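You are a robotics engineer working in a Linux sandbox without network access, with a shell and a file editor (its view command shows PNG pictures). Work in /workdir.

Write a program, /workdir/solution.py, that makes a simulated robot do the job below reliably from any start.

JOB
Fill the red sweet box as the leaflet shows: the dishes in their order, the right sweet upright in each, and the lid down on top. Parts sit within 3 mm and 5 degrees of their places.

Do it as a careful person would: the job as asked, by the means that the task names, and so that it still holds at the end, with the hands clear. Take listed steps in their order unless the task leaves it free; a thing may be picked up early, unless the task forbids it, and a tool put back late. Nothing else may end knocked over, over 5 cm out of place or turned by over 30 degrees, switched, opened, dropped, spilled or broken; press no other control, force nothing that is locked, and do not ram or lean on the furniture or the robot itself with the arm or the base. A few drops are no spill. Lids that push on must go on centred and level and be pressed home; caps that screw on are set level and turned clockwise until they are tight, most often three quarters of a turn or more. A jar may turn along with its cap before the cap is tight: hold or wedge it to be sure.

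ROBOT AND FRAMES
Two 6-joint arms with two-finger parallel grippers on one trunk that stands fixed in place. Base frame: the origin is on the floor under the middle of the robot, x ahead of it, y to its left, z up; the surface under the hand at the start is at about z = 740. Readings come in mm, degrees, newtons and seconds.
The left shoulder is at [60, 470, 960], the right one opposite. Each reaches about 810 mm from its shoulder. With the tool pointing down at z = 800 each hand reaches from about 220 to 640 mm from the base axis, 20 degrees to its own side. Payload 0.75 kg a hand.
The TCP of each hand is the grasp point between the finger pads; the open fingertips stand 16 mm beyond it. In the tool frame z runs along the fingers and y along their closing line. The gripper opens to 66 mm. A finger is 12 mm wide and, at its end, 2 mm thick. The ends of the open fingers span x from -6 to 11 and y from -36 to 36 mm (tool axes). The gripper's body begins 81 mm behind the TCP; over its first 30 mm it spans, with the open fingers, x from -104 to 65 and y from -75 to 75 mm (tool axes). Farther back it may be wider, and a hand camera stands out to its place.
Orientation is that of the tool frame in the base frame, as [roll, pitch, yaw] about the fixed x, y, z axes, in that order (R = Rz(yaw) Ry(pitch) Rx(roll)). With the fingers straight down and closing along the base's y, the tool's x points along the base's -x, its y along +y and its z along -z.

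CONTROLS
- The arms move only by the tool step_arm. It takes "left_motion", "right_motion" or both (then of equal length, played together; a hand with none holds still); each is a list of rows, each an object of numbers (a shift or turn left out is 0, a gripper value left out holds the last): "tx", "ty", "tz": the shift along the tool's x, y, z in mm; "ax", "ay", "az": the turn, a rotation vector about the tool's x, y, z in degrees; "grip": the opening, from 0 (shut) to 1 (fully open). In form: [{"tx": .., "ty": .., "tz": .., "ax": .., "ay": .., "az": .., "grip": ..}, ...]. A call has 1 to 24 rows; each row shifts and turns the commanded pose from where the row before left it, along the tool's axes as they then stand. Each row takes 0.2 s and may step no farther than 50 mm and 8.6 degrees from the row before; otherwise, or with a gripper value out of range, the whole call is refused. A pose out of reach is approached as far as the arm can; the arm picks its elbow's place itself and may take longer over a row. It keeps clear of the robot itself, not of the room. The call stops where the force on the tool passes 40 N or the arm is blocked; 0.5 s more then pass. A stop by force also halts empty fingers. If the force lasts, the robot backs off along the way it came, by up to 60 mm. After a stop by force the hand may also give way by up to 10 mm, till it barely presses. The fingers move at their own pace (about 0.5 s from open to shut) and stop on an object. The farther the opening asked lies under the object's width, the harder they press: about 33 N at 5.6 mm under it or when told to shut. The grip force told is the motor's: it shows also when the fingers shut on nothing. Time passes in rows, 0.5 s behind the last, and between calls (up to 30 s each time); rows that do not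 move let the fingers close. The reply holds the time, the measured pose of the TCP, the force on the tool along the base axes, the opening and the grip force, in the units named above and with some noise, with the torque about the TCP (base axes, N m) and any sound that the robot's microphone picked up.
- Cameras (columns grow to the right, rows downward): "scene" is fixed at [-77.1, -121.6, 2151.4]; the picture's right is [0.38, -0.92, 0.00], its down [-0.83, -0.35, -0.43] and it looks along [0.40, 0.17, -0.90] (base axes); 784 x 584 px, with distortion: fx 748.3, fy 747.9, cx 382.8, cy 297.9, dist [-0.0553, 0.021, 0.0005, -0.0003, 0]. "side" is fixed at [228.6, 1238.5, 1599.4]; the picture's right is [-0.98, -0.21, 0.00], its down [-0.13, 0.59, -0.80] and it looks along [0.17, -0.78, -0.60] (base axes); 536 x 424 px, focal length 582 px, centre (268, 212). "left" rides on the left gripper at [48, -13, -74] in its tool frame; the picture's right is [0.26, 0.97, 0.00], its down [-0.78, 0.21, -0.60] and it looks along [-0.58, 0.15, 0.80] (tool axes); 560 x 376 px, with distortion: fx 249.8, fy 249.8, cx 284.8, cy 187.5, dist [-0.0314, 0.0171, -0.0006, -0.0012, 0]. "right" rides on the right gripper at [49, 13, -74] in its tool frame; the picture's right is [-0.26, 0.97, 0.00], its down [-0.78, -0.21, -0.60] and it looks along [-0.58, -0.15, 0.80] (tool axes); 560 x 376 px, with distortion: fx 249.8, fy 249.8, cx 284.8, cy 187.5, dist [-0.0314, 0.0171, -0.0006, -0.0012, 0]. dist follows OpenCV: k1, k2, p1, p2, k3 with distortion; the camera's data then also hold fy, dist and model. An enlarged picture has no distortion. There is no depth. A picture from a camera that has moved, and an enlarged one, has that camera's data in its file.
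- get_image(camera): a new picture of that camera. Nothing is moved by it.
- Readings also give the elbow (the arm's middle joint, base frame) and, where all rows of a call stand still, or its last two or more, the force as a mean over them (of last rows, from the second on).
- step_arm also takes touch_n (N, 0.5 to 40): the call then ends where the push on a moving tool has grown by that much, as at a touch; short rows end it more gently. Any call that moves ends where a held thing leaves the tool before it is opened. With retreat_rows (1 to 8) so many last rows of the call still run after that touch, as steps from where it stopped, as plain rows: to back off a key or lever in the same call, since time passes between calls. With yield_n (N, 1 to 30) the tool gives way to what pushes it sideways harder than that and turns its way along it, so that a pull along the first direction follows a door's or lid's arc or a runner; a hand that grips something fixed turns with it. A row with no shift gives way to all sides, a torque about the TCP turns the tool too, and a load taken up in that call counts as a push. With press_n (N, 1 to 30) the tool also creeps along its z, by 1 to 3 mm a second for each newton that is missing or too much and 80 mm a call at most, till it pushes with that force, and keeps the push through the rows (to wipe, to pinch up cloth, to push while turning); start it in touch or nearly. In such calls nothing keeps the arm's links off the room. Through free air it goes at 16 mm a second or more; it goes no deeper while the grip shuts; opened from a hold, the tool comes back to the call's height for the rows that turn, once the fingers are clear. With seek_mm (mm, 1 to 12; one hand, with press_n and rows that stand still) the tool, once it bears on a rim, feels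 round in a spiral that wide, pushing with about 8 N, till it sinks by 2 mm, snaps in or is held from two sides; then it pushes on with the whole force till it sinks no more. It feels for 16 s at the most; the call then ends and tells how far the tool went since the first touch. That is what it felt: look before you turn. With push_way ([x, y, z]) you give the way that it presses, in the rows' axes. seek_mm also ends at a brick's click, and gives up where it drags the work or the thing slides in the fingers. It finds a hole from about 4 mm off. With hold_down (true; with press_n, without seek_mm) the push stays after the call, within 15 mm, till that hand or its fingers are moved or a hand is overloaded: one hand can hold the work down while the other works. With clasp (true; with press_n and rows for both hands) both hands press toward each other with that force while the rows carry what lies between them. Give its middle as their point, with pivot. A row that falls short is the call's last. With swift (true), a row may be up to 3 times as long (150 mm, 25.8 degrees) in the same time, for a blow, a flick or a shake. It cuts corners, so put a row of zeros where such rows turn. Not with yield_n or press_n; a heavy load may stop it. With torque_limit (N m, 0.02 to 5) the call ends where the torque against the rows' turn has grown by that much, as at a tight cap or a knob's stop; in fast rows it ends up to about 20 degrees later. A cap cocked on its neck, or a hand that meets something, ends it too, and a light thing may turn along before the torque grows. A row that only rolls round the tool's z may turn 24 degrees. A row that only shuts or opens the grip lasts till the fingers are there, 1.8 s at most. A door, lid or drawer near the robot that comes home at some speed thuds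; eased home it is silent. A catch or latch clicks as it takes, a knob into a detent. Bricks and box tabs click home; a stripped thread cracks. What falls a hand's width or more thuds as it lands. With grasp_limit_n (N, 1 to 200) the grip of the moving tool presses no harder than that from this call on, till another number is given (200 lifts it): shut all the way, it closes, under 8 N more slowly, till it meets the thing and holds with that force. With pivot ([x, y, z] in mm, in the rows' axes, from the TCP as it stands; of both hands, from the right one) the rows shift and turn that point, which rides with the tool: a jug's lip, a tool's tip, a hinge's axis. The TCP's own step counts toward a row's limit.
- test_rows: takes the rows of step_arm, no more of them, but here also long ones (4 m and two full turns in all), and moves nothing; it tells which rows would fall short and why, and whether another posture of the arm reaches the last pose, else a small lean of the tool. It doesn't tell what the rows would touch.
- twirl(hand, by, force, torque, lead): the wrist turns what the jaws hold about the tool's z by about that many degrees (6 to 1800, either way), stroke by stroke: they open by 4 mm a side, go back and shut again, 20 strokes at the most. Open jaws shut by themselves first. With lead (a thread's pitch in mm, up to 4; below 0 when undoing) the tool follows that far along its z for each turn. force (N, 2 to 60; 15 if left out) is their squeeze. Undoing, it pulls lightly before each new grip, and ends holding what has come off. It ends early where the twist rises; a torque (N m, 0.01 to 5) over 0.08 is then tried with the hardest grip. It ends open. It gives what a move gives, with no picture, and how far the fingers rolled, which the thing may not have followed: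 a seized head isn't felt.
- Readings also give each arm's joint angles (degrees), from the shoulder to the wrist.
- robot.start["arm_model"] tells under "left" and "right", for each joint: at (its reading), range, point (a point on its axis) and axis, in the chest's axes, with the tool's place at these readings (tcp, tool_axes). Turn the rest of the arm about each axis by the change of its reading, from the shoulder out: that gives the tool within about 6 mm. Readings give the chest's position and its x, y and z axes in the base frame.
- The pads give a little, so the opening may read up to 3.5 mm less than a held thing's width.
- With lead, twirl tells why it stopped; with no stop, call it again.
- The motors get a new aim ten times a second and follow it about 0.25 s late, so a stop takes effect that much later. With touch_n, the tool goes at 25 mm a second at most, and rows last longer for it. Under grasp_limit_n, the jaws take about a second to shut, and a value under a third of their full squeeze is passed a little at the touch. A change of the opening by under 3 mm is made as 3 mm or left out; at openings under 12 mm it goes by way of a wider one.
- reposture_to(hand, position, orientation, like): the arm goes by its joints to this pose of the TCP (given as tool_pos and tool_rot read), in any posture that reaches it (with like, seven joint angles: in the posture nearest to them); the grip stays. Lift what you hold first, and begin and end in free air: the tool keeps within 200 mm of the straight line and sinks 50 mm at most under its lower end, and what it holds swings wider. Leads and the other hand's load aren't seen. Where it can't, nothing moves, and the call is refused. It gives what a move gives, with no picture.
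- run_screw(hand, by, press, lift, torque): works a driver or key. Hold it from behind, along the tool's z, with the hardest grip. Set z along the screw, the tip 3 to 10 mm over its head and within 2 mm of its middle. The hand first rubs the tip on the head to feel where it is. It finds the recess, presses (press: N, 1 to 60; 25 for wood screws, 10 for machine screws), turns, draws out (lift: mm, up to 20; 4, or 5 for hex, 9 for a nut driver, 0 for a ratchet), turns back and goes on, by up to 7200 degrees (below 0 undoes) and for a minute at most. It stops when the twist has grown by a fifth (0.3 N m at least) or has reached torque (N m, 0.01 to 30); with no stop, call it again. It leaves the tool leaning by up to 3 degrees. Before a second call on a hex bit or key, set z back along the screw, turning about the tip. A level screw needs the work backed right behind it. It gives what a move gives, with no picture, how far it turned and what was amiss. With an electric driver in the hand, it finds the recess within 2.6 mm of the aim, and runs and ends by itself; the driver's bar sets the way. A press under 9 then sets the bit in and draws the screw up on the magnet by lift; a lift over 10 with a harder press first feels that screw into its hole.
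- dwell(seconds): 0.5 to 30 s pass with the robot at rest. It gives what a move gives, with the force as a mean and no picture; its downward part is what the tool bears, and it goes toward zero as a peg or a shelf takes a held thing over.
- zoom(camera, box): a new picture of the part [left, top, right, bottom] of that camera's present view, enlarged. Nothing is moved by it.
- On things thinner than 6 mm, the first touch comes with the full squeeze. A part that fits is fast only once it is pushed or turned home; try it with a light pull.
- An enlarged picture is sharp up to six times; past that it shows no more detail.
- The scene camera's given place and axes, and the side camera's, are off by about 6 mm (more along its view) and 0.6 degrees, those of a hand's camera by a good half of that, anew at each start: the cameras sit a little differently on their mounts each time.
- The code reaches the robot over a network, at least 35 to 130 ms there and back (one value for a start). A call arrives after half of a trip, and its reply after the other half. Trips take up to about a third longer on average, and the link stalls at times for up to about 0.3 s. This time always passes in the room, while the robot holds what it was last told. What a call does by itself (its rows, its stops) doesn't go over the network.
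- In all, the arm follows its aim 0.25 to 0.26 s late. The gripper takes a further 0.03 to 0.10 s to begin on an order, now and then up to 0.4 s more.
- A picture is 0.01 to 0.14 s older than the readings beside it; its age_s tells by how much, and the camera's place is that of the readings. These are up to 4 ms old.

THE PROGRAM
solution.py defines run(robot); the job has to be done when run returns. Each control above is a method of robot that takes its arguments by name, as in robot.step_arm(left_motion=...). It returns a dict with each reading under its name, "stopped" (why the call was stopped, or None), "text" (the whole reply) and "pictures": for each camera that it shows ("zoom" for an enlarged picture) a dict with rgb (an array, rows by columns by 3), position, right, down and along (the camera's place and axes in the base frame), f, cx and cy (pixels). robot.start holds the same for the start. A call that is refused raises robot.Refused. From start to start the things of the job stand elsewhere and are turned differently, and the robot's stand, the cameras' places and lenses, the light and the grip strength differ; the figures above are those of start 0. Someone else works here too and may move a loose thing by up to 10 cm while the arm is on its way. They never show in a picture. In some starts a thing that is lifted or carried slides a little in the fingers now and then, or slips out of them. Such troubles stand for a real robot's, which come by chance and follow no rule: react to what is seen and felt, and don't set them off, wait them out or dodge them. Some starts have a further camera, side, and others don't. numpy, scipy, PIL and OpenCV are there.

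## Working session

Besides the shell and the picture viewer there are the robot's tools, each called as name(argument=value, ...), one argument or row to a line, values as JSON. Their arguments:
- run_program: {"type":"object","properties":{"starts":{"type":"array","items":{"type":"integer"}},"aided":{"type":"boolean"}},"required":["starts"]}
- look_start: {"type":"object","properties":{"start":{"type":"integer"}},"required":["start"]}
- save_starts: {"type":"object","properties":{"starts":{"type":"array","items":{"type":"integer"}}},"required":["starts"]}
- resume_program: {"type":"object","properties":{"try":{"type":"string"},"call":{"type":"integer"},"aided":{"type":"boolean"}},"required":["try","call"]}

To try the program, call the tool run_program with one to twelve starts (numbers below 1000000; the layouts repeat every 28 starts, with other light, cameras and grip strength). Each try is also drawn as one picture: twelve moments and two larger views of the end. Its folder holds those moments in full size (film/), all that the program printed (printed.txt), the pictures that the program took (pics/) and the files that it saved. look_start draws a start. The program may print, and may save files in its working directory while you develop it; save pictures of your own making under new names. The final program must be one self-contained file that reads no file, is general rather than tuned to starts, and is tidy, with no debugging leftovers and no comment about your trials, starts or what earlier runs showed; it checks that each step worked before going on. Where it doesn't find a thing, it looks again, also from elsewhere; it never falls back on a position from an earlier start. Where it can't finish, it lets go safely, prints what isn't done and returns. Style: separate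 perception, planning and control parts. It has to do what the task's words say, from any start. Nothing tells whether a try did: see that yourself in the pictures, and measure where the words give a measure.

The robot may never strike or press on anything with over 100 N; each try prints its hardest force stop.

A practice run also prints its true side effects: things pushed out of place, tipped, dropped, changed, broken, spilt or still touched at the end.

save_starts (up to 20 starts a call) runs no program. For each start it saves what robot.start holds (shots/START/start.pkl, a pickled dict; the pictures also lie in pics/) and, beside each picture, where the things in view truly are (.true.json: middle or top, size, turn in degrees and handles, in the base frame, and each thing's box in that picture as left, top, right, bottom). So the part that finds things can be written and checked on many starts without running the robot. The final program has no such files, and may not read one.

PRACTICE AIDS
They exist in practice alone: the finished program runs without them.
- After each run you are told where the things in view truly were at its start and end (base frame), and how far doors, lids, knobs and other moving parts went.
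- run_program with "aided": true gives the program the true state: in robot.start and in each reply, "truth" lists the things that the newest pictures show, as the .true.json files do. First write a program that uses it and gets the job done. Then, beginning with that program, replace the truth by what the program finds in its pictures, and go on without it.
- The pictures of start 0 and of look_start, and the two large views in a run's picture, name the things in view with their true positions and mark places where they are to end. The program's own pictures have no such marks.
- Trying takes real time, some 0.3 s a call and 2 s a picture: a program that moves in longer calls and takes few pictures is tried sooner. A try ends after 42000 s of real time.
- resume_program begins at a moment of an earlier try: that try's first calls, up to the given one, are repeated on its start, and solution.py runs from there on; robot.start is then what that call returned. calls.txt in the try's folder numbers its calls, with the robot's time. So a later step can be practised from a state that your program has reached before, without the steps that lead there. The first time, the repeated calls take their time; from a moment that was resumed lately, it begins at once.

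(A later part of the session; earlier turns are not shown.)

```bash
cd /workdir && cat src/g_planning.py src/h_control.py
```

```text
# ======================================================================================
# Planning: grips, stances, stopovers and paths
# ======================================================================================

DOWNWARD = about(1, 180)
Handling = collections.namedtuple("Handling", "width approach release force drops hover tolerance")
Move = collections.namedtuple("Move", "cost name hand grip goal skew", defaults=[0.0])
Goal = collections.namedtuple("Goal", "parent local")  # a pose in the box's frame, or the base's
NO_MOVE = Move(np.inf, None, None, None, None)
DETOUR = 3.5        # the cost of handling a thing once more
EASY_REACH = 510.0  # the box's distance from a shoulder at which that arm reaches all its slots
WORTHWHILE_SLIDE = 60.0


def handling(name):
    """The gripped width, the openings before and after, the squeeze, the heights from which
    the thing may be let go, and how high over that and how finely it is lined up."""
    if name in SWEETS:
        width = SHAPES[name].width
        return Handling(width, width + 14, width + 4, 3.0, (2.0, 4.0, 6.0, 8.0, 10.0), 0.0, 0.7)
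    if name == "lid":
        return Handling(2 * KNOB_RADIUS, 44.0, 36.0, 200.0, (-1.5,), 12.5, 0.7)
    return Handling(4.2 if name == "box" else DISH_WALL, 20.0, 13.0, 200.0, (0.5,), 14.0, 1.2)


def grip_at(point, angle, tilt, depth):
    """The tool pose that has this point between the pads, that far behind the fingertips.
    The tool leans in the plane of the given heading, with its camera on the upper side."""
    rotation = about(2, angle) @ DOWNWARD @ about(1, tilt)
    return pose(point - rotation @ (3.2, 0, 16 - depth), rotation)


def tilt_cost(tilt):
    return (tilt / (30 if tilt > 0 else 14)) ** 2


def tightness(room):
    return np.where(room > -1.5, 4 * np.exp(-room.clip(-1.5) / 1.3), np.inf)


def skewed(grip, angle):
    """A grip turned about the upright through its pinch. As the fingers shut, the thing turns along."""
    pinch = apply(grip, PINCH)
    return pose(pinch, about(2, angle)) @ pose(-pinch) @ grip


def wall_grips(outline, thickness, height, walls):
    """Pinches of these walls. The thing's weight twists it least where the wall is nearest to it."""
    corners = outline.corners(thickness / 2, height)
    sums = cv2.moments(corners[:, :2].astype(np.float32))
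    weight = np.array([sums["m10"], sums["m01"], 0]) / sums["m00"]
    for wall in walls:
        a, b = corners[wall], corners[(wall + 1) % len(corners)]
        along = unit(b - a)
        angle = np.degrees(np.arctan2(along[1], along[0]))
        for lever, flip, tilt in itertools.product((-32, -21, -10, -5, 0, 5, 10, 21, 32), (0, 180),
                                                   (-30, -22, -12, 0, 12, 21, 28, 34, 40, 45)):
            run = (weight - a) @ along + lever
            if 12 < run < norm(b - a) - 12:
                point = a + along * run + UP * 4 * abs(np.sin(np.radians(tilt)))
                yield grip_at(point, angle + flip, tilt, 0), tilt_cost(tilt) + (lever / 16) ** 2


@functools.cache
def grips(name):
    """Tool poses in the thing's frame, each with a cost; its symmetric copies are left out."""
    shape = SHAPES[name]
    if name in SWEETS:
        height, depth = (0.0, 5.0) if name in BALLS else (2.0, 1.5)
        return [(grip_at(UP * (height + rise), 0, tilt, depth), tilt_cost(tilt) + 0.7 * rise)
                for tilt in (-10, 0, 10, 20, 28, 35, 41, 46) for rise in (0, 3)]
    if name == "lid":
        return [(grip_at(UP * KNOB_MIDDLE, angle, tilt, 7.5), tilt_cost(tilt))
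                for angle in range(0, 60, 10) for tilt in (0, 15, 28, 38, 46, 52)]
    if name == "box":
        return list(wall_grips(shape.outline, 4.2, 10.5, (0,)))
    return list(wall_grips(shape.outline, DISH_WALL, 14.0, (0, 1, 3) if name in FANS else (0,)))


@functools.cache
def copies(name):
    """The turns about its own axis that leave a thing the same."""
    angles = np.arange(0, 360, SHAPES[name].symmetry or 7.5)
    return np.array([pose(rotation=about(2, angle)) for angle in angles])


@functools.cache
def gripper_points(opening):
    """Points on the gripper in the tool frame, and the room that each needs."""
    sections = np.array(Fingers.HULL)
    fingers = []
    for z in (16, 13, 10, 7, 4, 1, -2, -6, -10, -16, -24, -34, -50):
        x0, x1, y0, y1 = (np.interp(z, sections[:, 4], column) for column in sections.T[:4])
        fingers += [(x, side * (opening / 2 + y), z) for side in (-1, 1)
                    for x in (x0, (x0 + x1) / 2, x1) for y in (y0, y1)]
    body = [*itertools.product((-104, -80, -55), (-25, 0, 25), [-92]),
            *itertools.product((-30, 0, 30), (-75, -50, -25, 25, 50, 75), [-76]),
            *itertools.product((45, 65), (-25, 0, 25), [-67])]
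    return np.array(fingers + body, float), np.repeat((0.0, 6.0), (len(fingers), len(body)))


class Planner:
    def __init__(self, world):
        self.world = world
        self.ignored = ()  # things to plan as if they were out of the way
        self.mishaps = []  # tool poses at which something went wrong

    def posture_costs(self, hand, tools):
        joints = self.world.joints_for(hand, tools)
        spare = np.minimum(joints - JOINT_LOW, JOINT_HIGH - joints)
        costs = 1.5 * np.exp(-np.maximum(spare, 0) / 8).sum(1)
        for tool in self.mishaps:
            costs += 1.5 * np.exp(-np.square((tools - tool) / (0.6, 0.6, 0.6, 30)).sum((1, 2)))
        return np.where(spare.min(1) < 0, np.inf, costs), joints

    def room(self, name, place, tools, opening):
        """The room left round the gripper at each tool pose, with the thing at this place."""
        points, needed = gripper_points(round(opening))
        points = apply(tools, points)
        free = self.world.clearance(points, self.world.obstacles(name, *self.ignored))
        if name not in SWEETS:
            free = np.minimum(free, SHAPES[name].distance(apply(inverse(place), points)))
        return (free - needed).min(1)

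    def stance_costs(self, hand, name, place, held, opening, drops=(0.0,)):
        """For each symmetric copy of a grip on the thing at this place: the cost, the joints,
        and the height above the place that the gripper has to keep."""
        tools = place @ copies(name) @ held
        costs, joints = self.posture_costs(hand, tools)
        tight = np.full((len(drops), len(tools)), np.inf)
        usable = np.flatnonzero(np.isfinite(costs))
        for row, drop in zip(tight, drops if len(usable) else ()):
            room = self.room(name, shifted(place, UP * drop), shifted(tools[usable], UP * drop), opening)
            row[usable] = tightness(room) + (drop / 6) ** 2
        return costs + tight.min(0), joints, np.array(drops)[tight.argmin(0)]

    def approach_opening(self, name):
        tight = self.world.parents[name] == "box"
        return handling(name).release + 1 if tight else handling(name).approach

    def pick_costs(self, hand, name, place, grip):
        return self.stance_costs(hand, name, place, grip, self.approach_opening(name))[:2]

    def place_costs(self, hand, name, goal, grip):
        how = handling(name)
        return self.stance_costs(hand, name, self.pose_of(goal), grip, how.release, how.drops)

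    def pose_of(self, goal):
        return self.world.place(goal.parent) @ goal.local

    @staticmethod
    def swing_cost(name, one, other):
        """Loosely held things swing in the fingers when the wrist rolls far."""
        return ((one[..., 5] - other[..., 5]) / (250 if name in DISHES else 110)) ** 2

    def direct_move(self, name, place, goal):
        """The best way for one hand to bring the thing from this place to the goal."""
        best = NO_MOVE
        for hand, (grip, cost) in itertools.product(HANDS, sorted(grips(name), key=lambda g: g[1])):
            if cost >= best.cost or max(self.span(hand, place), self.span(hand, self.pose_of(goal))) > 800:
                continue
            placing, there, _ = self.place_costs(hand, name, goal, grip)
            if cost + placing.min() >= best.cost:
                continue
            far_dish = name in DISHES and self.span(hand, place) > 640 and self.world.parents[name] is None
            for skew in (0, -10, 10, -20, 20) if far_dish else (0,):
                picking, here = self.pick_costs(hand, name, place, skewed(grip, skew))
                total = cost + picking + (placing + self.swing_cost(name, here[:, None], there)).min(1)
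                total += np.abs(here[:, 5] - self.world.joints(hand)[5]) / 1500 + abs(skew) / 10
                if total.min() < best.cost:
                    best = Move(total.min(), name, hand, copies(name)[total.argmin()] @ skewed(grip, skew), goal, skew)
        return best

    @staticmethod
    def span(hand, place):
        return norm((place[:3, 3] - SHOULDER[hand])[:2])

    def free_spots(self, name, hands, shunned=()):
        """Level spots for setting the thing down, away from the shunned ones; first those that
        suit these hands."""
        world, radius = self.world, SHAPES[name].radius
        spots = table_spots(6).reshape(-1, 3)
        free = np.min([world.beyond_outline(other, spots) for other in world.obstacles(name, "board")]
                      + [norm(spots - spot, axis=1) - 110 for spot in shunned] + [beyond_robot(spots)], axis=0)
        past_board = world.beyond_outline("board", spots)
        level = (past_board > radius + 6) | ((past_board < -18) & (name in SWEETS)) | (name == "lid")
        gap = 12 if name == "lid" else 30
        spots = spots[level & (free > radius + gap) & (world.beyond_table(spots) < -45)]
        spans = np.array([norm((spots - SHOULDER[hand])[:, :2], axis=1) for hand in hands])
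        spots = spots[np.argsort(np.abs(spans - 480).max(0))]
        while len(spots):
            yield spots[0]
            spots = spots[norm(spots - spots[0], axis=1) > 50]

    def stopovers(self, name, hands, count, shunned=()):
        spots = itertools.islice(self.free_spots(name, hands, shunned), count)
        for spot, yaw in itertools.product(spots, range(0, 360, 45) if name in FANS else (0,)):
            yield Goal(*self.world.resting(name, SHAPES[name].standing(*spot[:2], yaw)))

    def nearer_hand(self, name):
        return HANDS[int(self.world.whereabouts(name)[1, 3] < 0)]

    def next_move(self, name, goal):
        """The first move of the best route to the goal, which may lead over a stopover on the
        table. The cost is that of the whole route."""
        place = self.world.place(name)
        best = self.direct_move(name, place, goal)
        least = DETOUR + self.direct_move(name, place, Goal(None, place)).cost / 2
        for stopover in itertools.chain(self.stopovers(name, HANDS, 4),
                                        self.stopovers(name, [self.nearer_hand(name)], 1)):
            if least >= best.cost:
                break
            second = self.direct_move(name, stopover.local, goal)
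            if second.cost + least < best.cost:
                first = self.direct_move(name, place, stopover)
                if first.cost + second.cost + DETOUR < best.cost:
                    best = first._replace(cost=first.cost + second.cost + DETOUR)
        return best

    def clearing_move(self, name, goal, cost):
        """A move that takes a neighbour out of the way, if that makes the route cheaper."""
        world, best = self.world, NO_MOVE._replace(cost=cost)
        for other in world.children(None):
            if other in STEPS and other != name and world.beyond_outline(other, world.place(name)[:3, 3]) < 130:
                self.ignored = (other,)
                after = self.next_move(name, goal).cost + DETOUR
                self.ignored = ()
                if after < best.cost:
                    move = self.move_away(other, [world.place(name)[:3, 3]])
                    best = min(best, move._replace(cost=move.cost + after), key=lambda m: m.cost)
        return best

    def unblocking_move(self):
        """A move that clears the way for drawing the box nearer."""
        world, best = self.world, NO_MOVE
        for other in world.children(None):
            shift, gain = self.box_shift(other) if other in STEPS else (None, 0)
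            if gain > WORTHWHILE_SLIDE:
                move = self.move_away(other, world.place("box")[:3, 3] + np.outer((0.5, 1), shift))
                best = min(best, move._replace(cost=move.cost + 2 * DETOUR - gain / 100), key=lambda m: m.cost)
        return best

    def move_away(self, name, shunned):
        goals = self.stopovers(name, [self.nearer_hand(name)], 2, shunned)
        return min((self.direct_move(name, self.world.place(name), goal) for goal in goals),
                   key=lambda move: move.cost, default=NO_MOVE)

    def righting_move(self, name):
        """A move that turns a toppled sweet toward upright: the tool leans one way as it picks
        the sweet up, and the other way as it sets it down."""
        place, shape, best = self.world.place(name), SHAPES[name], NO_MOVE
        lean = np.degrees(np.arctan2(place[1, 2], place[0, 2]))
        for hand in HANDS:
            picks, picking = self.leaning_tools(hand, name, place, (lean, lean + 180))
            for spot in itertools.islice(self.free_spots(name, [hand]), 8):
                places, placing = self.leaning_tools(hand, name, shape.standing(*spot[:2]), range(0, 360, 15))
                goals = places[None] @ (np.linalg.inv(picks) @ place)[:, None]
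                total = picking[:, None] + placing + np.degrees(np.arccos(goals[..., 2, 2].clip(-1, 1))) / 5
                total += max(self.world.beyond_table(spot) + 130, 0) / 25
                i, j = np.unravel_index(total.argmin(), total.shape)
                if total[i, j] < best.cost and self.world.beyond_outline("board", spot) > 35:
                    goal = Goal(None, shape.lying(spot, goals[i, j, :3, :3]))
                    best = Move(total[i, j], name, hand, inverse(place) @ picks[i], goal)
        return best

    def leaning_tools(self, hand, name, place, angles):
        stances = list(itertools.product(angles, range(-40, 46, 5)))
        tools = np.array([grip_at(place[:3, 3], angle, tilt, 4.0) for angle, tilt in stances])
        room = self.room(name, place, tools, self.approach_opening(name))
        costs = self.posture_costs(hand, tools)[0] + [(tilt / 30) ** 2 for _, tilt in stances]
        return tools, costs + tightness(room)

    def box_shift(self, ignored=None):
        """The clear slide that best brings the box within the left hand's easy reach, and by
        how much it comes nearer."""
        world, box = self.world, self.world.place("box")
        lengths = np.arange(0, 200, 5.0)
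        shifts = np.array([np.outer(lengths, heading(angle)) for angle in range(0, 360, 5)])
        rims = apply(box, SHAPES["box"].rim) + shifts[:, :, None]
        free = np.min([world.beyond_outline(name, rims).min(-1) for name in world.children(None)
                       if name not in ("box", ignored)] + [-world.beyond_table(rims).max(-1)], axis=0)
        clear = np.logical_and.accumulate(free > np.minimum(9, free[:, :1] - 0.5), axis=1)
        excess = np.maximum(norm((box[:3, 3] + shifts - SHOULDER["left"])[..., :2], axis=-1) - EASY_REACH, 0)
        best = np.unravel_index(np.where(clear, excess + 0.2 * lengths, np.inf).argmin(), clear.shape)
        return shifts[best], excess[0, 0] - excess[best]

    def box_handle(self, shift):
        """The wall by which to slide the box: its own, or that of a dish that sits in it."""
        world, best = self.world, NO_MOVE
        handles = ["box"] + [name for name in world.children("box") if name in FANS]
        for name, hand in itertools.product(handles, HANDS):
            for grip, cost in grips(name):
                tools = world.place(name) @ copies(name) @ grip
                lever = (tools[:, :3, 3] - world.place("box")[:3, 3])[:, :2]
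                total = cost + (name != "box") + 6 * (1 - unit(lever) @ unit(shift[:2]))
                total += self.posture_costs(hand, shifted(tools, shift))[0]
                if total.min() < best.cost:
                    total += self.pick_costs(hand, name, world.place(name), grip)[0]
                if total.min() < best.cost:
                    best = Move(total.min(), name, hand, copies(name)[total.argmin()] @ grip, None)
        return best

    def landing(self, hand, name, goal, near=None):
        """The goal, turned and raised to suit the way in which the thing is held. A thing that
        has swung in the fingers may come down aslant, if the hand cannot make up for it."""
        held = self.world.place(name, hand)
        most = 90 if goal.parent is None else 20 if name in SWEETS else 6
        for slant in sorted(range(-most, most + 1, 2), key=abs):
            grip = inverse(pose(PINCH, about(1, slant)) @ pose(-PINCH) @ held)
            costs, joints, drops = self.place_costs(hand, name, goal, grip)
            costs = costs + self.swing_cost(name, joints, self.world.joints(hand))
            if near is not None:
                costs += 20 * np.square(self.pose_of(goal) @ copies(name) @ grip - near)[:, :3, :3].sum((1, 2))
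            best = costs.argmin()
            if costs[best] < 25:
                return goal._replace(local=shifted(goal.local @ copies(name)[best] @ grip @ held, UP * drops[best]))
        return None

    def swept_points(self, hand):
        points = [gripper_points(round(self.world.openings[hand]))[0]]
        points += [apply(self.world.place(name, hand), SHAPES[name].rim)
                   for name in self.world.children(hand)]
        return np.vstack(points)

    def path(self, hand, end, margin=22.0):
        """Joints from here to the end, raised and drawn in where things are in the way."""
        world, start = self.world, self.world.joints(hand)
        shares = np.linspace(0, 1, 2 + int(np.max(np.abs(end - start) / (3, 4, 6, 8, 8, 10))))
        tools = [world.tool_at(hand, start + (end - start) * share) for share in shares]
        heights = np.interp(shares, (0, 1), (tools[0][2, 3], tools[-1][2, 3]))
        bumps = np.minimum(1, 5 * np.minimum(shares, 1 - shares))[:, None]
        sags = np.outer(np.maximum(heights - [tool[2, 3] for tool in tools], 0), UP)
        inward = unit([(SHOULDER[hand] - tool[:3, 3]) * (1, 1, 0) for tool in tools])
        points = np.array([apply(tool, self.swept_points(hand)) for tool in tools])
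        best = np.inf, sags
        for lift, pull in itertools.product((0, 25, 55, 90), (0, 50, 110, 180)):
            shifts = sags + bumps * (UP * lift + inward * pull)
            free = world.clearance(points + shifts[:, None], world.obstacles()).min(1)
            cost = lift + pull + 3 * np.square(np.maximum(margin - free, 0)).sum()
            best = min(best, (cost, shifts), key=lambda choice: choice[0])
        path = np.array([world.joints_within_reach(hand, shifted(*pair)) for pair in zip(tools, best[1])])
        straight = start + np.outer(shares, end - start)
        path = straight + wrap(path - straight)
        return np.vstack([path[1:-1], end])


# ======================================================================================
# Control: moving the soft arms to where the fingers truly have to be
# ======================================================================================

FULL_OPENING = 66.0
ROW_KEYS = ("tx", "ty", "tz", "ax", "ay", "az")


class JointLag:
    """How far each joint stays behind its command: a sag, and friction against its motion."""

    FRICTION = np.array([0.35, 0.7, 0.4, 0.1, 0.1, 0.1])
    SCATTER = np.array([0.6, 0.6, 0.6, 0.13, 0.13, 0.13])  # of the tool, from move to move

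    def __init__(self):
        self.values = np.r_[0, -0.6, 0.25, 0, 0, 0, self.FRICTION]
        self.cov = np.diag(np.r_[[0.4] * 6, 0.25 * self.FRICTION]) ** 2

    def scatter(self, joints):
        root = np.linalg.solve(joint_slopes(*forward(joints)), np.diag(self.SCATTER))
        return root @ root.T + np.eye(6) * 0.05 ** 2

    def lead(self, ways):
        return self.values[:6] + ways * self.values[6:]

    def learn(self, lag, ways, moved, scatter):
        """Takes in the lag at the end of a move, of joints that ran or should have run."""
        self.cov += np.diag(np.r_[[1.0] * 6, self.FRICTION ** 2 / 3]) * 0.0003 * (1 + norm(moved))
        ran = moved * np.sign(ways) > 0.06
        telling = ran | ((np.abs(ways) == 1) & ((lag - self.lead(ways)) * ways > 0))
        rows = np.c_[np.eye(6), np.diag(np.sign(ways))][telling]
        gain = np.linalg.solve(rows @ self.cov @ rows.T + scatter[telling][:, telling], rows @ self.cov).T
        self.values += gain @ np.clip(lag[telling] - rows @ self.values, -1.5, 1.5)
        self.cov -= gain @ rows @ self.cov
        self.values[6:] = np.clip(self.values[6:], 0.4 * self.FRICTION, 2 * self.FRICTION)


class Arm:
    def __init__(self, robot, world, hand):
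        self.robot, self.world, self.hand = robot, world, hand
        self.aim = world.joints(hand)
        self.lag = JointLag()

    @property
    def tool(self):
        return self.world.place(self.hand)

    @property
    def opening(self):
        return self.world.openings[self.hand]

    def rows_to(self, aim):
        step = inverse(forward(self.aim)[0]) @ forward(aim)[0]
        shift, rotation = step[:3, 3], turn_vector(step[:3, :3])
        if norm(shift) > 49 or norm(rotation) > 8.5:
            return self.rows_to((self.aim + aim) / 2) + self.rows_to(aim)
        self.aim = aim
        return [dict(zip(ROW_KEYS, np.r_[shift, rotation].tolist()))]

    def play(self, rows, **options):
        """Runs the rows. If they end early, the robot goes on from where the tool has got to."""
        for first in range(0, len(rows), 24):
            try:
                reply = self.robot.step_arm(**{self.hand + "_motion": rows[first:first + 24]}, **options)
                self.world.read(reply)
                trouble = reply["stopped"] or ("out of reach" in reply["text"] and "fell short")
            except self.robot.Refused as refusal:
                trouble = f"was refused: {refusal}"
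            if trouble:
                self.aim = self.world.joints(self.hand)
                self.lag = JointLag()
                raise Setback(f"the {self.hand} arm {trouble}")

    def grip(self, opening, **options):
        self.play([{"grip": opening / FULL_OPENING}], **options)

    def follow(self, path, pace, opening=None, learn=True):
        """Runs along joint readings at this many mm a row, easing in and out."""
        path = np.vstack([self.world.joints(self.hand), np.clip(path, *JOINT_STOPS)])
        tools = [forward(joints)[0] for joints in path]
        twists = np.array([twist_between(a, b) for a, b in itertools.pairwise(tools)])
        effort = np.maximum(norm(twists[:, :3], axis=1), 5 * norm(twists[:, 3:], axis=1)) / pace
        effort = np.r_[0, np.cumsum(effort)]
        count = np.arange(int(effort[-1] + 1.3 + min(effort[-1], 1.7)))
        speeds = np.minimum(1, np.minimum(0.4 + 0.4 * count, 0.12 * 2.5 ** count[::-1].clip(0, 3)))
        marks = np.r_[0, np.cumsum(speeds)] / speeds.sum() * effort[-1]
        wanted = np.array([np.interp(marks, effort, joint) for joint in path.T]).T
        scatter = self.lag.scatter(path[-1])
        firmness = np.minimum(1, np.ptp(path, axis=0) / np.sqrt(0.4 * np.diag(scatter)))
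        ways = np.sign(np.diff(wanted, axis=0)) * firmness
        aims = np.clip(wanted[1:] + self.lag.lead(ways), *JOINT_STOPS)
        rows = [row for aim in aims for row in self.rows_to(aim)]
        if opening is not None and abs(opening - self.opening) > 1.5:
            rows[0]["grip"] = opening / FULL_OPENING
        self.play(rows)
        if learn:
            joints = self.world.joints(self.hand)
            self.lag.learn(self.aim - joints, ways[-1], joints - path[0], scatter)

    def line(self, tool, pace=12.0, opening=None, learn=True):
        """Goes straight to a pose of the tool."""
        start, twist = self.tool, twist_between(self.tool, tool)
        shares = np.linspace(0, 1, 2 + int(norm(twist[:3]) / 25))[1:]
        path = [self.world.joints_within_reach(self.hand, twisted(start, twist * share))
                for share in shares]
        if np.abs(path[-1] - self.world.joints(self.hand)).max() > 90:
            raise Setback(f"the {self.hand} wrist is at the end of its range")
        self.follow(path, pace, opening, learn)

    def miss(self, tool):
        twist = twist_between(self.tool, tool)
        return max(norm(twist[:3] * (1, 1, 0.5)), norm(twist[3:]))

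    def settle(self, tool, tolerance, opening=None):
        """Goes to a pose, and again till the readings agree."""
        for _ in range(5):
            if self.miss(tool) < tolerance and opening is None:
                return
            self.line(tool, opening=opening)
            opening = None
```

```bash
cd /workdir && cat src/i_skills.py src/j_job.py; cat dev/debug.py dev/drop.py
```

```text
# ======================================================================================
# Control: picking, placing and sliding, each checked by the hand's camera
# ======================================================================================

PARKED = {hand: backward(pose(heading(angle) * 280 + UP * 40, about(2, angle) @ DOWNWARD))
          for hand, angle in zip(HANDS, (-82, 82))}
ASIDE = {"left": 5.0, "right": 12.0}
LOOKING_HEIGHT = 52.0


def backed_off(tool, distance):
    return tool @ pose((0, 0, -distance))


class Skills:
    def __init__(self, robot):
        self.world = World()
        self.world.read(robot.start)
        self.eyes = Eyes(robot, self.world)
        self.planner = Planner(self.world)
        self.arms = {hand: Arm(robot, self.world, hand) for hand in HANDS}

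    def park(self, hands=HANDS[::-1]):
        for hand in hands:
            if np.abs(self.world.joints(hand) - PARKED[hand]).max() > 6:
                self.arms[hand].follow(self.planner.path(hand, PARKED[hand]), 40)

    def travel(self, hand, tool, opening=None):
        self.park([other for other in HANDS if other != hand])
        joints = np.clip(self.world.joints_within_reach(hand, tool), *JOINT_STOPS)
        pace = 28 if self.world.children(hand) else 40
        self.arms[hand].follow(self.planner.path(hand, joints), pace, opening)

    def survey(self):
        """Looks the table over from above. A hand that holds something stays over the table."""
        self.park([hand for hand in HANDS if not self.world.children(hand)])
        wanted = list(SHAPES)
        for hand in HANDS:
            if self.world.children(hand):
                self.arms[hand].follow(self.planner.path(hand, np.r_[ASIDE[hand], self.world.joints(hand)[1:]]), 28)
                wanted = ["box"]
        self.eyes.survey(wanted)

    def tour(self, name):
        """Looks for a thing with the hands' cameras, piece by piece of the table."""
        for area in patches(3, 6):
            spot = np.array([area[:2].mean(), area[2:].mean(), TABLE_Z])
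            hand = HANDS[int(spot[1] < 0)]
            if name not in self.world.things and not self.world.children(hand):
                self.travel(hand, self.viewpoint(hand, spot, 0, 0, 190), FULL_OPENING)
                self.eyes.discover([name], [(self.eyes.look(hand), area)])

    def viewpoint(self, hand, spot, roll, tilt, distance):
        outward = (spot - SHOULDER[hand]) * (1, 1, 0)
        angle = np.degrees(np.arctan2(outward[1], outward[0])) + roll
        return grip_at(spot, angle, tilt, 0) @ pose((0.25 * distance, 0, -distance))

    def calibrate(self, hand):
        """Learns the arm's errors from views of the known things in varied postures."""
        spots = sorted((self.world.place(name)[:3, 3] for name in self.world.children(None)
                        if name in ("box", "lid") + FANS),
                       key=lambda spot: abs(norm((spot - SHOULDER[hand])[:2]) - 520))
        spots = [spot for spot in spots[:3] if norm((spot - SHOULDER[hand])[:2]) < 700] or spots[:1]
        postures = ((0, 0), (-70, 0), (-130, 30), (70, 0), (130, 30))
        for (roll, tilt), spot in zip(postures, itertools.cycle(spots)):
            self.travel(hand, self.viewpoint(hand, spot, roll, tilt, 150), FULL_OPENING)
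            if roll in (0, 70):
                self.eyes.look_at_fingers(hand)
            self.eyes.look(hand)

    def require(self, hand, name):
        if not self.eyes.look(hand, name).seen(name) and not self.eyes.look_closely(hand, name).seen(name):
            self.world.forget(name)
            raise Setback(f"{name} is not where it was")

    def view(self, hand, name, roll, distance):
        """Holds the hand's camera over a thing and studies its picture."""
        spot = self.world.whereabouts(name)[:3, 3] + UP * SHAPES[name].top
        self.travel(hand, self.viewpoint(hand, spot, roll, abs(roll) / 8, distance), FULL_OPENING)
        return self.eyes.look(hand, name)

    def examine(self, name):
        """Goes round a thing that may lean on others or lie on its side, till three views agree."""
        world, hand, guess = self.world, self.planner.nearer_hand(name), self.world.whereabouts(name)
        axes, merits = np.vstack([guess[:3, 2], sphere_points(150)]), []
        if name in world.things:
            world.loosen(name, (1, 1, 6, 0, 0, 0))
        for roll in np.array((-100, 0, 100, 40, -40, -120)) * np.copysign(1, world.joints(hand)[5]):
            shot = self.view(hand, name, roll, 55 + 1.3 * SHAPES[name].radius + 30 * (name not in world.things))
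            if shot.scores.get(name, 0) < 0.6 and shot.hunt(name, guess):
                merits = []
            if name in world.things:
                shot = self.eyes.look_closely(hand, name)
                merits += [name in SWEETS and shot.axis_merits(name, axes)] if shot.proves(name) else []
            if len(merits) == 3:
                break
        if len(merits) < 2:
            world.forget(name)
            world.mirages.append((name, guess[:3, 3]))
            raise Setback(f"{name} is not where it was")
        if name in SWEETS:
            world.note_axis(name, axes, sum(merits))
        world.doubted.discard(name)

    def reach_for(self, move):
        """Brings the open fingers round the thing."""
        world, arm, name = self.world, self.arms[move.hand], move.name
        planned = world.place(name) @ move.grip
        top = apply(world.place(name), SHAPES[name].faces)[..., 2].max() + 1
        if world.parents[name] == "box":
            top = max(top, TABLE_Z + BOX_FLOOR + FAN_DISH.top)
        above = (top + 9 - apply(planned, (0, 0, 16))[2]) / -planned[2, 2]
        self.travel(move.hand, backed_off(planned, above + 45), FULL_OPENING)
        for distance, opening in ((above, self.planner.approach_opening(name)), (0, None)):
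            self.require(move.hand, name)
            tool = world.place(name) @ move.grip
            if norm(twist_between(planned, tool)) > 14:
                raise Setback(f"{name} has moved")
            if not distance:
                arm.settle(backed_off(tool, above), 2.5)
            arm.settle(backed_off(tool, distance), 4.0 if distance else 1.2, opening)
        if arm.miss(tool) > 3:
            world.nudge(name, 4)
            raise Setback(f"the fingers do not get round {name}")

    def pick(self, move):
        world, arm, name = self.world, self.arms[move.hand], move.name
        self.reach_for(move)
        arm.grip(0, grasp_limit_n=handling(name).force)
        if not self.is_gripped(move.hand, name):
            opening = arm.opening
            arm.grip(self.planner.approach_opening(name), grasp_limit_n=200)
            world.nudge(name, 4)
            raise Setback(f"the fingers shut to {opening} mm on {name}")
        stray = twist_between(pose(), world.place(name, move.hand) @ move.grip) * (1, 0, 1, 0, 1, 0)
        world.hold(name, move.hand, twisted(pose(), stray) @ inverse(skewed(move.grip, -move.skew)))

    def is_gripped(self, hand, name):
        width = handling(name).width
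        return max(width - 8, 1.0) < self.arms[hand].opening < width + 3

    def check_hold(self, hand, name, *landmarks):
        """Sees how the thing sits in the fingers, and that the landmarks are in their places."""
        if not self.is_gripped(hand, name):
            raise Setback(f"{name} has slipped out of the fingers")
        self.world.nudge(name, 0.5)
        shot = self.eyes.look(hand, name, *landmarks)
        for landmark in landmarks:
            if landmark in shot.scores and not shot.seen(landmark):
                self.world.forget(landmark)
                raise Setback(f"{landmark} is not where it was")
        if name not in SWEETS and not shot.seen(name):
            self.world.nudge(name, 6)
            shot.study(name, alone=True)

    def place(self, hand, name, goal):
        """Carries the held thing to the goal and sets it down there."""
        world, arm, how = self.world, self.arms[hand], handling(name)
        far = goal.parent is None or norm((self.planner.pose_of(goal) - world.place(name))[:3, 3]) > 8
        if far:
            foot = apply(world.place(name), SHAPES[name].surface)[:, 2].min() - TABLE_Z
            arm.line(shifted(arm.tool, UP * max(25, LOOKING_HEIGHT - foot)))
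        self.check_hold(hand, name)
        landing = self.landing(hand, name, goal)

        def tool(height):
            return shifted(self.planner.pose_of(landing), UP * height) @ world.place(hand, name)

        if far:
            self.travel(hand, tool(LOOKING_HEIGHT))
            world.nudge("box", 0.5)
            self.check_hold(hand, name, *["box"] * bool(goal.parent))
            landing = self.landing(hand, name, goal, arm.tool)
            arm.settle(tool(LOOKING_HEIGHT - 15), 3.0)
        for _ in range(3):
            for _ in range(4 if goal.parent else 0):
                arm.settle(tool(how.hover), how.tolerance)
                self.check_hold(hand, name)
                if arm.miss(tool(how.hover)) < how.tolerance + 1:
                    break
            arm.settle(tool(how.hover), how.tolerance if goal.parent else 3.0)
            if not how.hover:
                break
            arm.line(tool(0), pace=5, learn=False)
            self.check_hold(hand, name)
            if goal.parent is None or arm.tool[2, 3] - tool(0)[2, 3] < 3:
                break
        may_tip = tilt_of(world.place(name)) > 20 or (goal.parent and name in SWEETS)
        self.let_go(hand, name)
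        self.require(hand, name)
        if may_tip or not self.eyes.look_closely(hand, name).proves(name):
            self.examine(name)
        world.doubted.discard(name)

    def landing(self, hand, name, goal, near=None):
        landing = self.planner.landing(hand, name, goal, near)
        if landing is None:
            raise Setback(f"{name} cannot be set down as it is held")
        return landing

    def let_go(self, hand, name):
        world, arm = self.world, self.arms[hand]
        world.settle(name, world.place(name), 2.0)
        opening = max(handling(name).release, arm.opening + 4)
        arm.grip(opening, grasp_limit_n=200)
        if arm.opening < opening - 1:  # the fingers are jammed in a dish, and would lift it
            arm.grip(min(arm.opening - 1, opening - 3.1), grasp_limit_n=handling(name).force)
        for other in ("box", DISH_OF.get(name)):
            if world.parents[name] == "box" and other in world.things:
                world.loosen(other, (0.5, 0.5, 0, 0, 0, 0.4))
        self.withdraw(hand)

    def withdraw(self, hand):
        arm = self.arms[hand]
        arm.line(shifted(arm.tool, UP * 30))
        arm.line(backed_off(arm.tool, 40), opening=FULL_OPENING)

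    def slide_box(self, move, shift):
        world, arm = self.world, self.arms[move.hand]
        self.reach_for(move)
        arm.grip(0, grasp_limit_n=200)
        start = arm.tool
        try:
            arm.line(shifted(start, shift + UP), pace=8, learn=False)
        finally:
            arm.grip(handling(move.name).release)
            slid = shifted(world.place("box"), (arm.tool[:3, 3] - start[:3, 3]) * (1, 1, 0))
            world.put("box", None, slid, (5, 5, 0.15, 0.1, 0.1, 3))
        self.withdraw(move.hand)
        self.require(move.hand, "box")


# ======================================================================================
# The job
# ======================================================================================

MOST_TRIES = 14


class Job(Skills):
    def __init__(self, robot):
        super().__init__(robot)
        self.tries, self.placings = collections.Counter(), collections.Counter()
        self.accepted = set()
        self.audited, self.setbacks = False, 0

    def first_slot(self):
        """The green dish's slot: where it sits, or else that on the near left."""
        for slot in range(6) if "green" in self.world.children("box") else ():
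            if norm(twist_between(slot_pose(slot), self.world.place("green", "box"))) < 10:
                return slot
        return round((yaw_of(self.world.place("box")) - 30) / 60)

    def goal(self, name):
        if name in SWEETS:
            dish = DISH_OF[name]
            spot = self.goal(dish).local[:3, 3]
            if dish in self.world.things:
                spot[:2] += np.clip(self.world.place(dish, "box")[:2, 3] - spot[:2], -1, 1) / 2
            return Goal("box", pose(spot + UP * (DISH_FLOOR + SHAPES[name].waist)))
        if name in FANS:
            return Goal("box", slot_pose(self.first_slot() + FANS.index(name)))
        return Goal("box", pose(UP * (BOX_FLANGE if name == "lid" else BOX_FLOOR)))

    def offset(self, name):
        place = inverse(self.goal(name).local) @ self.world.place(name, "box")
        return np.r_[place[:3, 3], tilt_of(place), wrap(yaw_of(place), SHAPES[name].symmetry or 1e-6)]

    def is_done(self, name):
        if name not in self.world.children("box") or name in self.world.doubted:
            return False
        x, y, z, tilt, yaw = self.offset(name)
        if name in SWEETS:
            slack = 2.3 if name in self.accepted else min(1.1 + 0.25 * self.placings[name], 2.6)
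            return np.hypot(x, y) < slack and z < 4 and tilt < 15
        return np.hypot(x, y) < 2.4 and z < 1.8 and tilt < 3 and abs(yaw) < 4

    def accept(self, name):
        """Notes that a thing is in its place, where a dish can only sit flat between the ribs."""
        self.accepted.add(name)
        if name not in SWEETS:
            place = self.world.place(name, "box")
            seat = pose(self.goal(name).local[:3, 3], about(2, yaw_of(place) - self.offset(name)[4]))
            self.world.pin(name, seat, (0.6, 0.6, 0.1, 0.1, 0.1, 0.8))

    def find(self, name):
        """Looks from above, then close to where the thing was last, then all over the table."""
        near = [functools.partial(self.examine, name)] * (name in self.world.last_seen and name in STEPS)
        for look in (self.survey, *near, self.survey, functools.partial(self.tour, name)):
            if name not in self.world.things:
                self.attempt(look)
        if name not in self.world.things:
            self.world.elusive.add(name)
            raise Setback(f"{name} is nowhere to be seen")

    def look_round(self):
        """Makes sure of where all things are."""
        self.park()
        if not self.eyes.all_in_place():
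            self.survey()
        for name in ("box",) + STEPS[::-1]:
            if name not in self.world.elusive:
                self.find(name)

    def audit(self):
        """Looks the filled box over, and drops from mind whatever does not show in its place."""
        unseen = set(DISHES + SWEETS)
        for roll in (0, -100, 100):
            if unseen:
                shot = self.view(self.planner.nearer_hand("box"), "box", roll, 170)
                unseen = {name for name in unseen if not shot.proves(name)}
        for name in sorted(unseen):
            self.examine(name)
        self.audited = self.undone() == ["lid"]

    def unload(self, hand, name, wanted):
        """Sets down what the hand still holds: in its place if that is wanted and within reach."""
        goals = itertools.chain([self.goal(name)] if wanted else [], self.planner.stopovers(name, [hand], 6))
        for goal in goals:
            if self.planner.landing(hand, name, goal):
                return self.place(hand, name, goal)
        raise Setback(f"there is no place for {name}")

    def draw_box(self):
        shift, gain = self.planner.box_shift()
        excess = self.planner.span("left", self.world.place("box")) - EASY_REACH
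        if excess > 30 and gain > min(WORTHWHILE_SLIDE, excess - 20):
            move = self.planner.box_handle(shift)
            if move.name:
                self.slide_box(move, shift)

    def choose_move(self, name):
        if name in SWEETS and tilt_of(self.world.place(name)) > TOPPLED:
            return self.planner.righting_move(name)
        move = self.planner.next_move(name, self.goal(name))
        if move.cost > 9:
            move = min(move, self.planner.unblocking_move(), key=lambda choice: choice.cost)
        if move.cost > 9:
            clearing = self.planner.clearing_move(name, self.goal(name), move.cost - 1)
            move = clearing if clearing.name else move
        return move

    def step(self, name):
        """Makes one move that brings this thing nearer to its place."""
        self.recover()
        self.find("box")
        for hand in HANDS:
            for held in self.world.children(hand):
                return self.unload(hand, held, held == name and self.setbacks < 3)
        if name not in self.world.children("box") or self.setbacks:
            self.look_round()
        self.find(name)
        if name == "lid" and not self.audited:
            self.audit()
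        if name in self.world.doubted or self.setbacks > 1:
            self.examine(name)
        if self.undone()[:1] != [name]:
            return
        if name != "lid":
            self.draw_box()
        move = self.choose_move(name)
        if move.name is None:
            raise Setback(f"there is no way to move {name}")
        self.pick(move)
        self.placings[name] += bool(move.goal.parent)
        self.place(move.hand, move.name, move.goal)

    def attempt(self, action):
        """Whether an action went through. Poses low down at which it failed are avoided after."""
        try:
            action()
            return True
        except Setback as setback:
            print(setback)
            self.planner.mishaps += [arm.tool for arm in self.arms.values() if arm.tool[2, 3] < TABLE_Z + 70]
            return False

    def recover(self):
        """Finds out whether the hands still hold what they held, and lifts them clear."""
        for hand, arm in self.arms.items():
            rise = TABLE_Z + 85 - arm.tool[2, 3]
            for name in self.world.children(hand):
                arm.grip(0, grasp_limit_n=handling(name).force)
                if not self.is_gripped(hand, name):
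                    self.world.forget(name)
                    rise = max(rise, 0) + 40
            if rise > 15:
                arm.line(shifted(arm.tool, UP * rise))

    def undone(self):
        steps = ("lid",) if self.audited else STEPS
        done = [name for name in steps if self.is_done(name)]
        self.accepted &= set(done)
        for name in done:
            if name not in self.accepted:
                self.accept(name)
        return [name for name in steps if name not in done]

    def prepare(self):
        self.find("box")
        for hand in HANDS[::-1]:
            self.calibrate(hand)

    def finish(self):
        """Sets down what is still held, and takes the hands clear."""
        self.recover()
        for hand in HANDS:
            for held in self.world.children(hand):
                self.unload(hand, held, False)
        self.park()

    def insist(self, action):
        return any(self.attempt(action) for _ in range(3))

    def do(self):
        ready = self.insist(self.prepare)
        while ready and self.undone() and self.tries[self.undone()[0]] < MOST_TRIES:
            name = self.undone()[0]
            self.tries[name] += 1
            self.setbacks = 0 if self.attempt(functools.partial(self.step, name)) else self.setbacks + 1
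        self.insist(self.finish)
        print("Not in place: " + ", ".join(self.undone()) if self.undone() else "The box is filled and shut.")


def run(robot):
    Job(robot).do()


# ---------------------------------------------------------------- development harness
import pickle, time, traceback
np.set_printoptions(precision=1, suppress=True, linewidth=200)
_D = dict(n=0, t=0, calls=[], truth={}, job=None, last=None, ncall=0)
_LOG = open('log.txt', 'w')
_print = print
def print(*a):
    if not isinstance(a[0], Exception): _print(*a)
def log(*a): _print(f"{_D['t']:6.1f} c{_D['ncall']}", *a, file=_LOG, flush=True)
_KEY={'lacquer sweet box':'box','sweet box lid':'lid','small mooncake':'mooncake','green tea cake':'tea','red foil sweet':'foil','long sweet board':'board'}
class _Robot:
    def __init__(s, r): s.r = r; s.start = r.start; s.Refused = r.Refused; _D['last'] = {k: v for k, v in r.start.items() if k not in ('pictures', 'arm_model')}
    def __getattr__(s, name):
        def call(**k):
            r = getattr(s.r, name)(**k); _D['ncall'] += 1
            for t in r.get('truth') or (): _D['truth'][_KEY.get(t['name'], t['name'].split()[0])] = t
            if 'left_tool_pos' in r:
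                _D['t'] = r['t']; _D['last'] = {a: b for a, b in r.items() if a not in ('pictures', 'truth')}
                extra = [l for l in r['text'].split('\n') if not l.startswith(('t:', 'left_', 'right_', 'chest', 'left joints allow', 'right joints allow', 'stops so far')) and l.strip()]
                if extra: log('   !!', ' | '.join(extra)[:200])
            return r
        return call
def _wrap(cls, name, before=None, after=None):
    f = getattr(cls, name)
    def g(self, *a, **k):
        if before: before(self, *a, **k)
        r = f(self, *a, **k)
        if after: after(self, r, *a, **k)
        return r
    setattr(cls, name, g)
def _shot(self, shot, camera, points=None):
    _D['n'] += 1; shot.n = f"p{_D['n']:03d}"; v = shot.view
    cv2.imwrite(shot.n + '.jpg', v.rgb[:, :, ::-1], [cv2.IMWRITE_JPEG_QUALITY, 96, cv2.IMWRITE_JPEG_SAMPLING_FACTOR, cv2.IMWRITE_JPEG_SAMPLING_FACTOR_444])
    shot.meta = dict(camera=camera, f=v.f, cx=v.centre[0], cy=v.centre[1], position=v.told_pose[:3, 3], right=v.told_pose[:3, 0], down=v.told_pose[:3, 1], along=v.told_pose[:3, 2], read=_D['last'], truth=dict(_D['truth']), before=_dump(self.world))
    pickle.dump(shot.meta, open(shot.n + '.pkl', 'wb'))
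def _dump(w): return dict(nodes={k: dict(vars(n)) for k, n in w.nodes.items()}, parents=dict(w.parents), spans=dict(w.spans), cov=w.cov.astype(np.float32), openings=dict(w.openings), extra=dict(table=dict(vars(w.table)), doubted=set(w.doubted), woods=dict(w.woods)))
def _studied(self, r, *a, **k):
    if not hasattr(self, 'n'): return
    self.meta['after'] = {k: self.world.place(k, self.camera) for k in self.world.things + list(HANDS)}; self.meta['scores'] = dict(self.scores)
    pickle.dump(self.meta, open(self.n + '.pkl', 'wb'))
    if self.scores and self.hand: log('   ', self.n, self.camera[0], ' '.join(f'{k}{int(100 * v)}' for k, v in self.scores.items()))
_wrap(Eyes, 'shoot', after=_shot); _wrap(Shot, 'study', after=_studied); _wrap(Shot, 'study_fingers', after=_studied)
def _follow0(self, path, pace, *a, **k): self._q0 = self.world.joints(self.hand); self._lag0 = self.lag.values.copy(); self._aim0 = self.aim
def _follow(self, r, path, pace, *a, **k): _D['calls'].append(dict(hand=self.hand, q0=self._q0, want=np.array(path[-1]), q=self.world.joints(self.hand), aim=self.aim, aim0=self._aim0, lag=self._lag0, pace=pace, t=_D['t']))
_wrap(Arm, 'follow', _follow0, _follow)
_wrap(Arm, 'line', after=lambda s, r, tool, *a, **k: log('      line z', round(tool[2, 3] - 740, 1), 'miss', twist_between(tool, s.tool), 'F', _D['last'][s.hand + '_ft_force']))
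_wrap(Arm, 'grip', after=lambda s, r, o, **k: log('   grip', round(o, 1), k, '->', s.opening, _D['last'][s.hand + '_gripper_force']))
def _tilt(g): return int(round(np.degrees(np.arcsin(g[2, 0]))))
def _pick0(s, move): name = move.name; s._grip = move.grip; log('PICK', name, move.hand, 'tilt', _tilt(move.grip), 'cost', round(move.cost, 1), 'to', move.goal.parent or move.goal.local[:2, 3], 'at', s.world.place(name)[:3, 3], 'lean', round(tilt_of(s.world.place(name))), 'TRUE', _D['truth'].get(name, {}).get('centre'), _D['truth'].get(name, {}).get('tilt'))
_wrap(Skills, 'pick', _pick0)
_wrap(Skills, 'check_hold', after=lambda s, r, hand, name, *a: log('   held', name, 'vs plan', twist_between(inverse(s._grip), s.world.place(name, hand)), 'open', s.world.openings[hand]))
def _true(name):
    T = _D['truth']
    if name not in T or 'box' not in T: return ''
    b, t = T['box'], T[name]; d = about(2, -b['yaw']) @ (np.array(t['centre']) - b['centre'])
    return f"TRUE r={norm(d[:2]):.1f} a={wrap(np.degrees(np.arctan2(d[1], d[0])) - 30, 60):.1f} foot={t['foot_top_z']} tilt={t['tilt']} yaw={wrap(t['yaw'] - b['yaw'], 60):.0f}"
_wrap(Skills, 'place', after=lambda s, r, hand, name, goal: log('PLACED', name, (s.offset(name), _true(name)) if goal.parent else twist_between(goal.local, s.world.place(name))))
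_wrap(Skills, 'slide_box', lambda s, m, sh: log('SLIDE', m.name, m.hand, sh, s.world.place('box')[:3, 3], round(yaw_of(s.world.place('box')), 1)), lambda s, r, *a: log('SLID', s.world.place('box')[:3, 3], round(yaw_of(s.world.place('box')), 1)))
_wrap(Skills, 'survey', after=lambda s, r, *a, **k: log('SURVEY', f"p{_D['n']:03d}", 'missing', [k for k in SHAPES if k not in s.world.things]))
_wrap(World, 'note_axis', after=lambda s, r, name, axes, m: log('AXIS', name, 'rest', round(m[0], 1), 'up', round(m[axes[:, 2] > .74].max(), 1), 'toppled', round(m[axes[:, 2] < .74].max(), 1), 'best', round(np.degrees(np.arccos(axes[m.argmax(), 2].clip(-1, 1)))), '->', round(tilt_of(s.place(name))), 'TRUE', _D['truth'].get(name, {}).get('tilt')))
_wrap(Setback, '__init__', lambda s, m: log('SETBACK', m))
def _tr(name): t = _D['truth'].get(name, {}); return f"TRUE {t.get('centre')} {t.get('tilt')} {t.get('yaw')}"
_wrap(Shot, 'hunt', lambda s, name, guess: (s.meta.update(hunt=(name, guess)), pickle.dump(s.meta, open(s.n + '.pkl', 'wb'))), lambda s, r, name, guess: log('  HUNT', s.n, name, r and (s.world.place(name)[:3, 3], round(tilt_of(s.world.place(name))), round(yaw_of(s.world.place(name)))), _tr(name)))
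_wrap(Skills, 'examine', after=lambda s, r, name: name in SWEETS or log('EXAMINED', name, s.world.place(name)[:3, 3], round(tilt_of(s.world.place(name))), round(yaw_of(s.world.place(name))), _tr(name)))
_wrap(Job, 'audit', after=lambda s, r: log('AUDIT', s.audited))
_wrap(Skills, '__init__', lambda s, r: _D.update(job=s))
_run = run
def run(robot):
    t0 = time.time()
    try: _run(_Robot(robot)); _D['job'].eyes.look_closely('scene', 'box')
    except Exception: log(traceback.format_exc()); print(traceback.format_exc()[-600:])
    log('END real', round(time.time() - t0), 'cpu', round(time.process_time())); pickle.dump(_D['calls'], open('moves.pkl', 'wb'))


_travel = Skills.travel; _follow_ = Arm.follow; _play = Arm.play; _DROP = dict(seen=set(), cut=None, open=False, rng=None)
def _t(s, hand, tool, opening=None):
    if _DROP['rng'] is None: _DROP['rng'] = np.random.default_rng(int(abs(s.arms[hand].robot.start['left_tool_pos'][0]) * 10) + SEED)
    for name in s.world.children(hand):
        if name not in _DROP['seen'] and _DROP['rng'].random() < (.75 if hand == 'left' else .25):
            _DROP['cut'] = _DROP['rng'].uniform(.4, 1)
        if hand == 'left' or _DROP['cut']: _DROP['seen'].add(name)
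    _travel(s, hand, tool, opening)
def _f(s, path, pace, *a, **k):
    cut, _DROP['cut'] = _DROP['cut'], None
    if not cut: return _follow_(s, path, pace, *a, **k)
    _DROP['open'] = True
    _follow_(s, path[:max(1, int(len(path) * cut))], pace, *a, **k)
    raise Setback('INJECTED DROP')
def _p(s, rows, **k):
    if _DROP['open']: _DROP['open'] = False; rows[max(0, len(rows) - 4)]['grip'] = (s.opening + 14) / 66; k['grasp_limit_n'] = 200
    _play(s, rows, **k)
Skills.travel = _t; Arm.follow = _f; Arm.play = _p; SEED = 0
```

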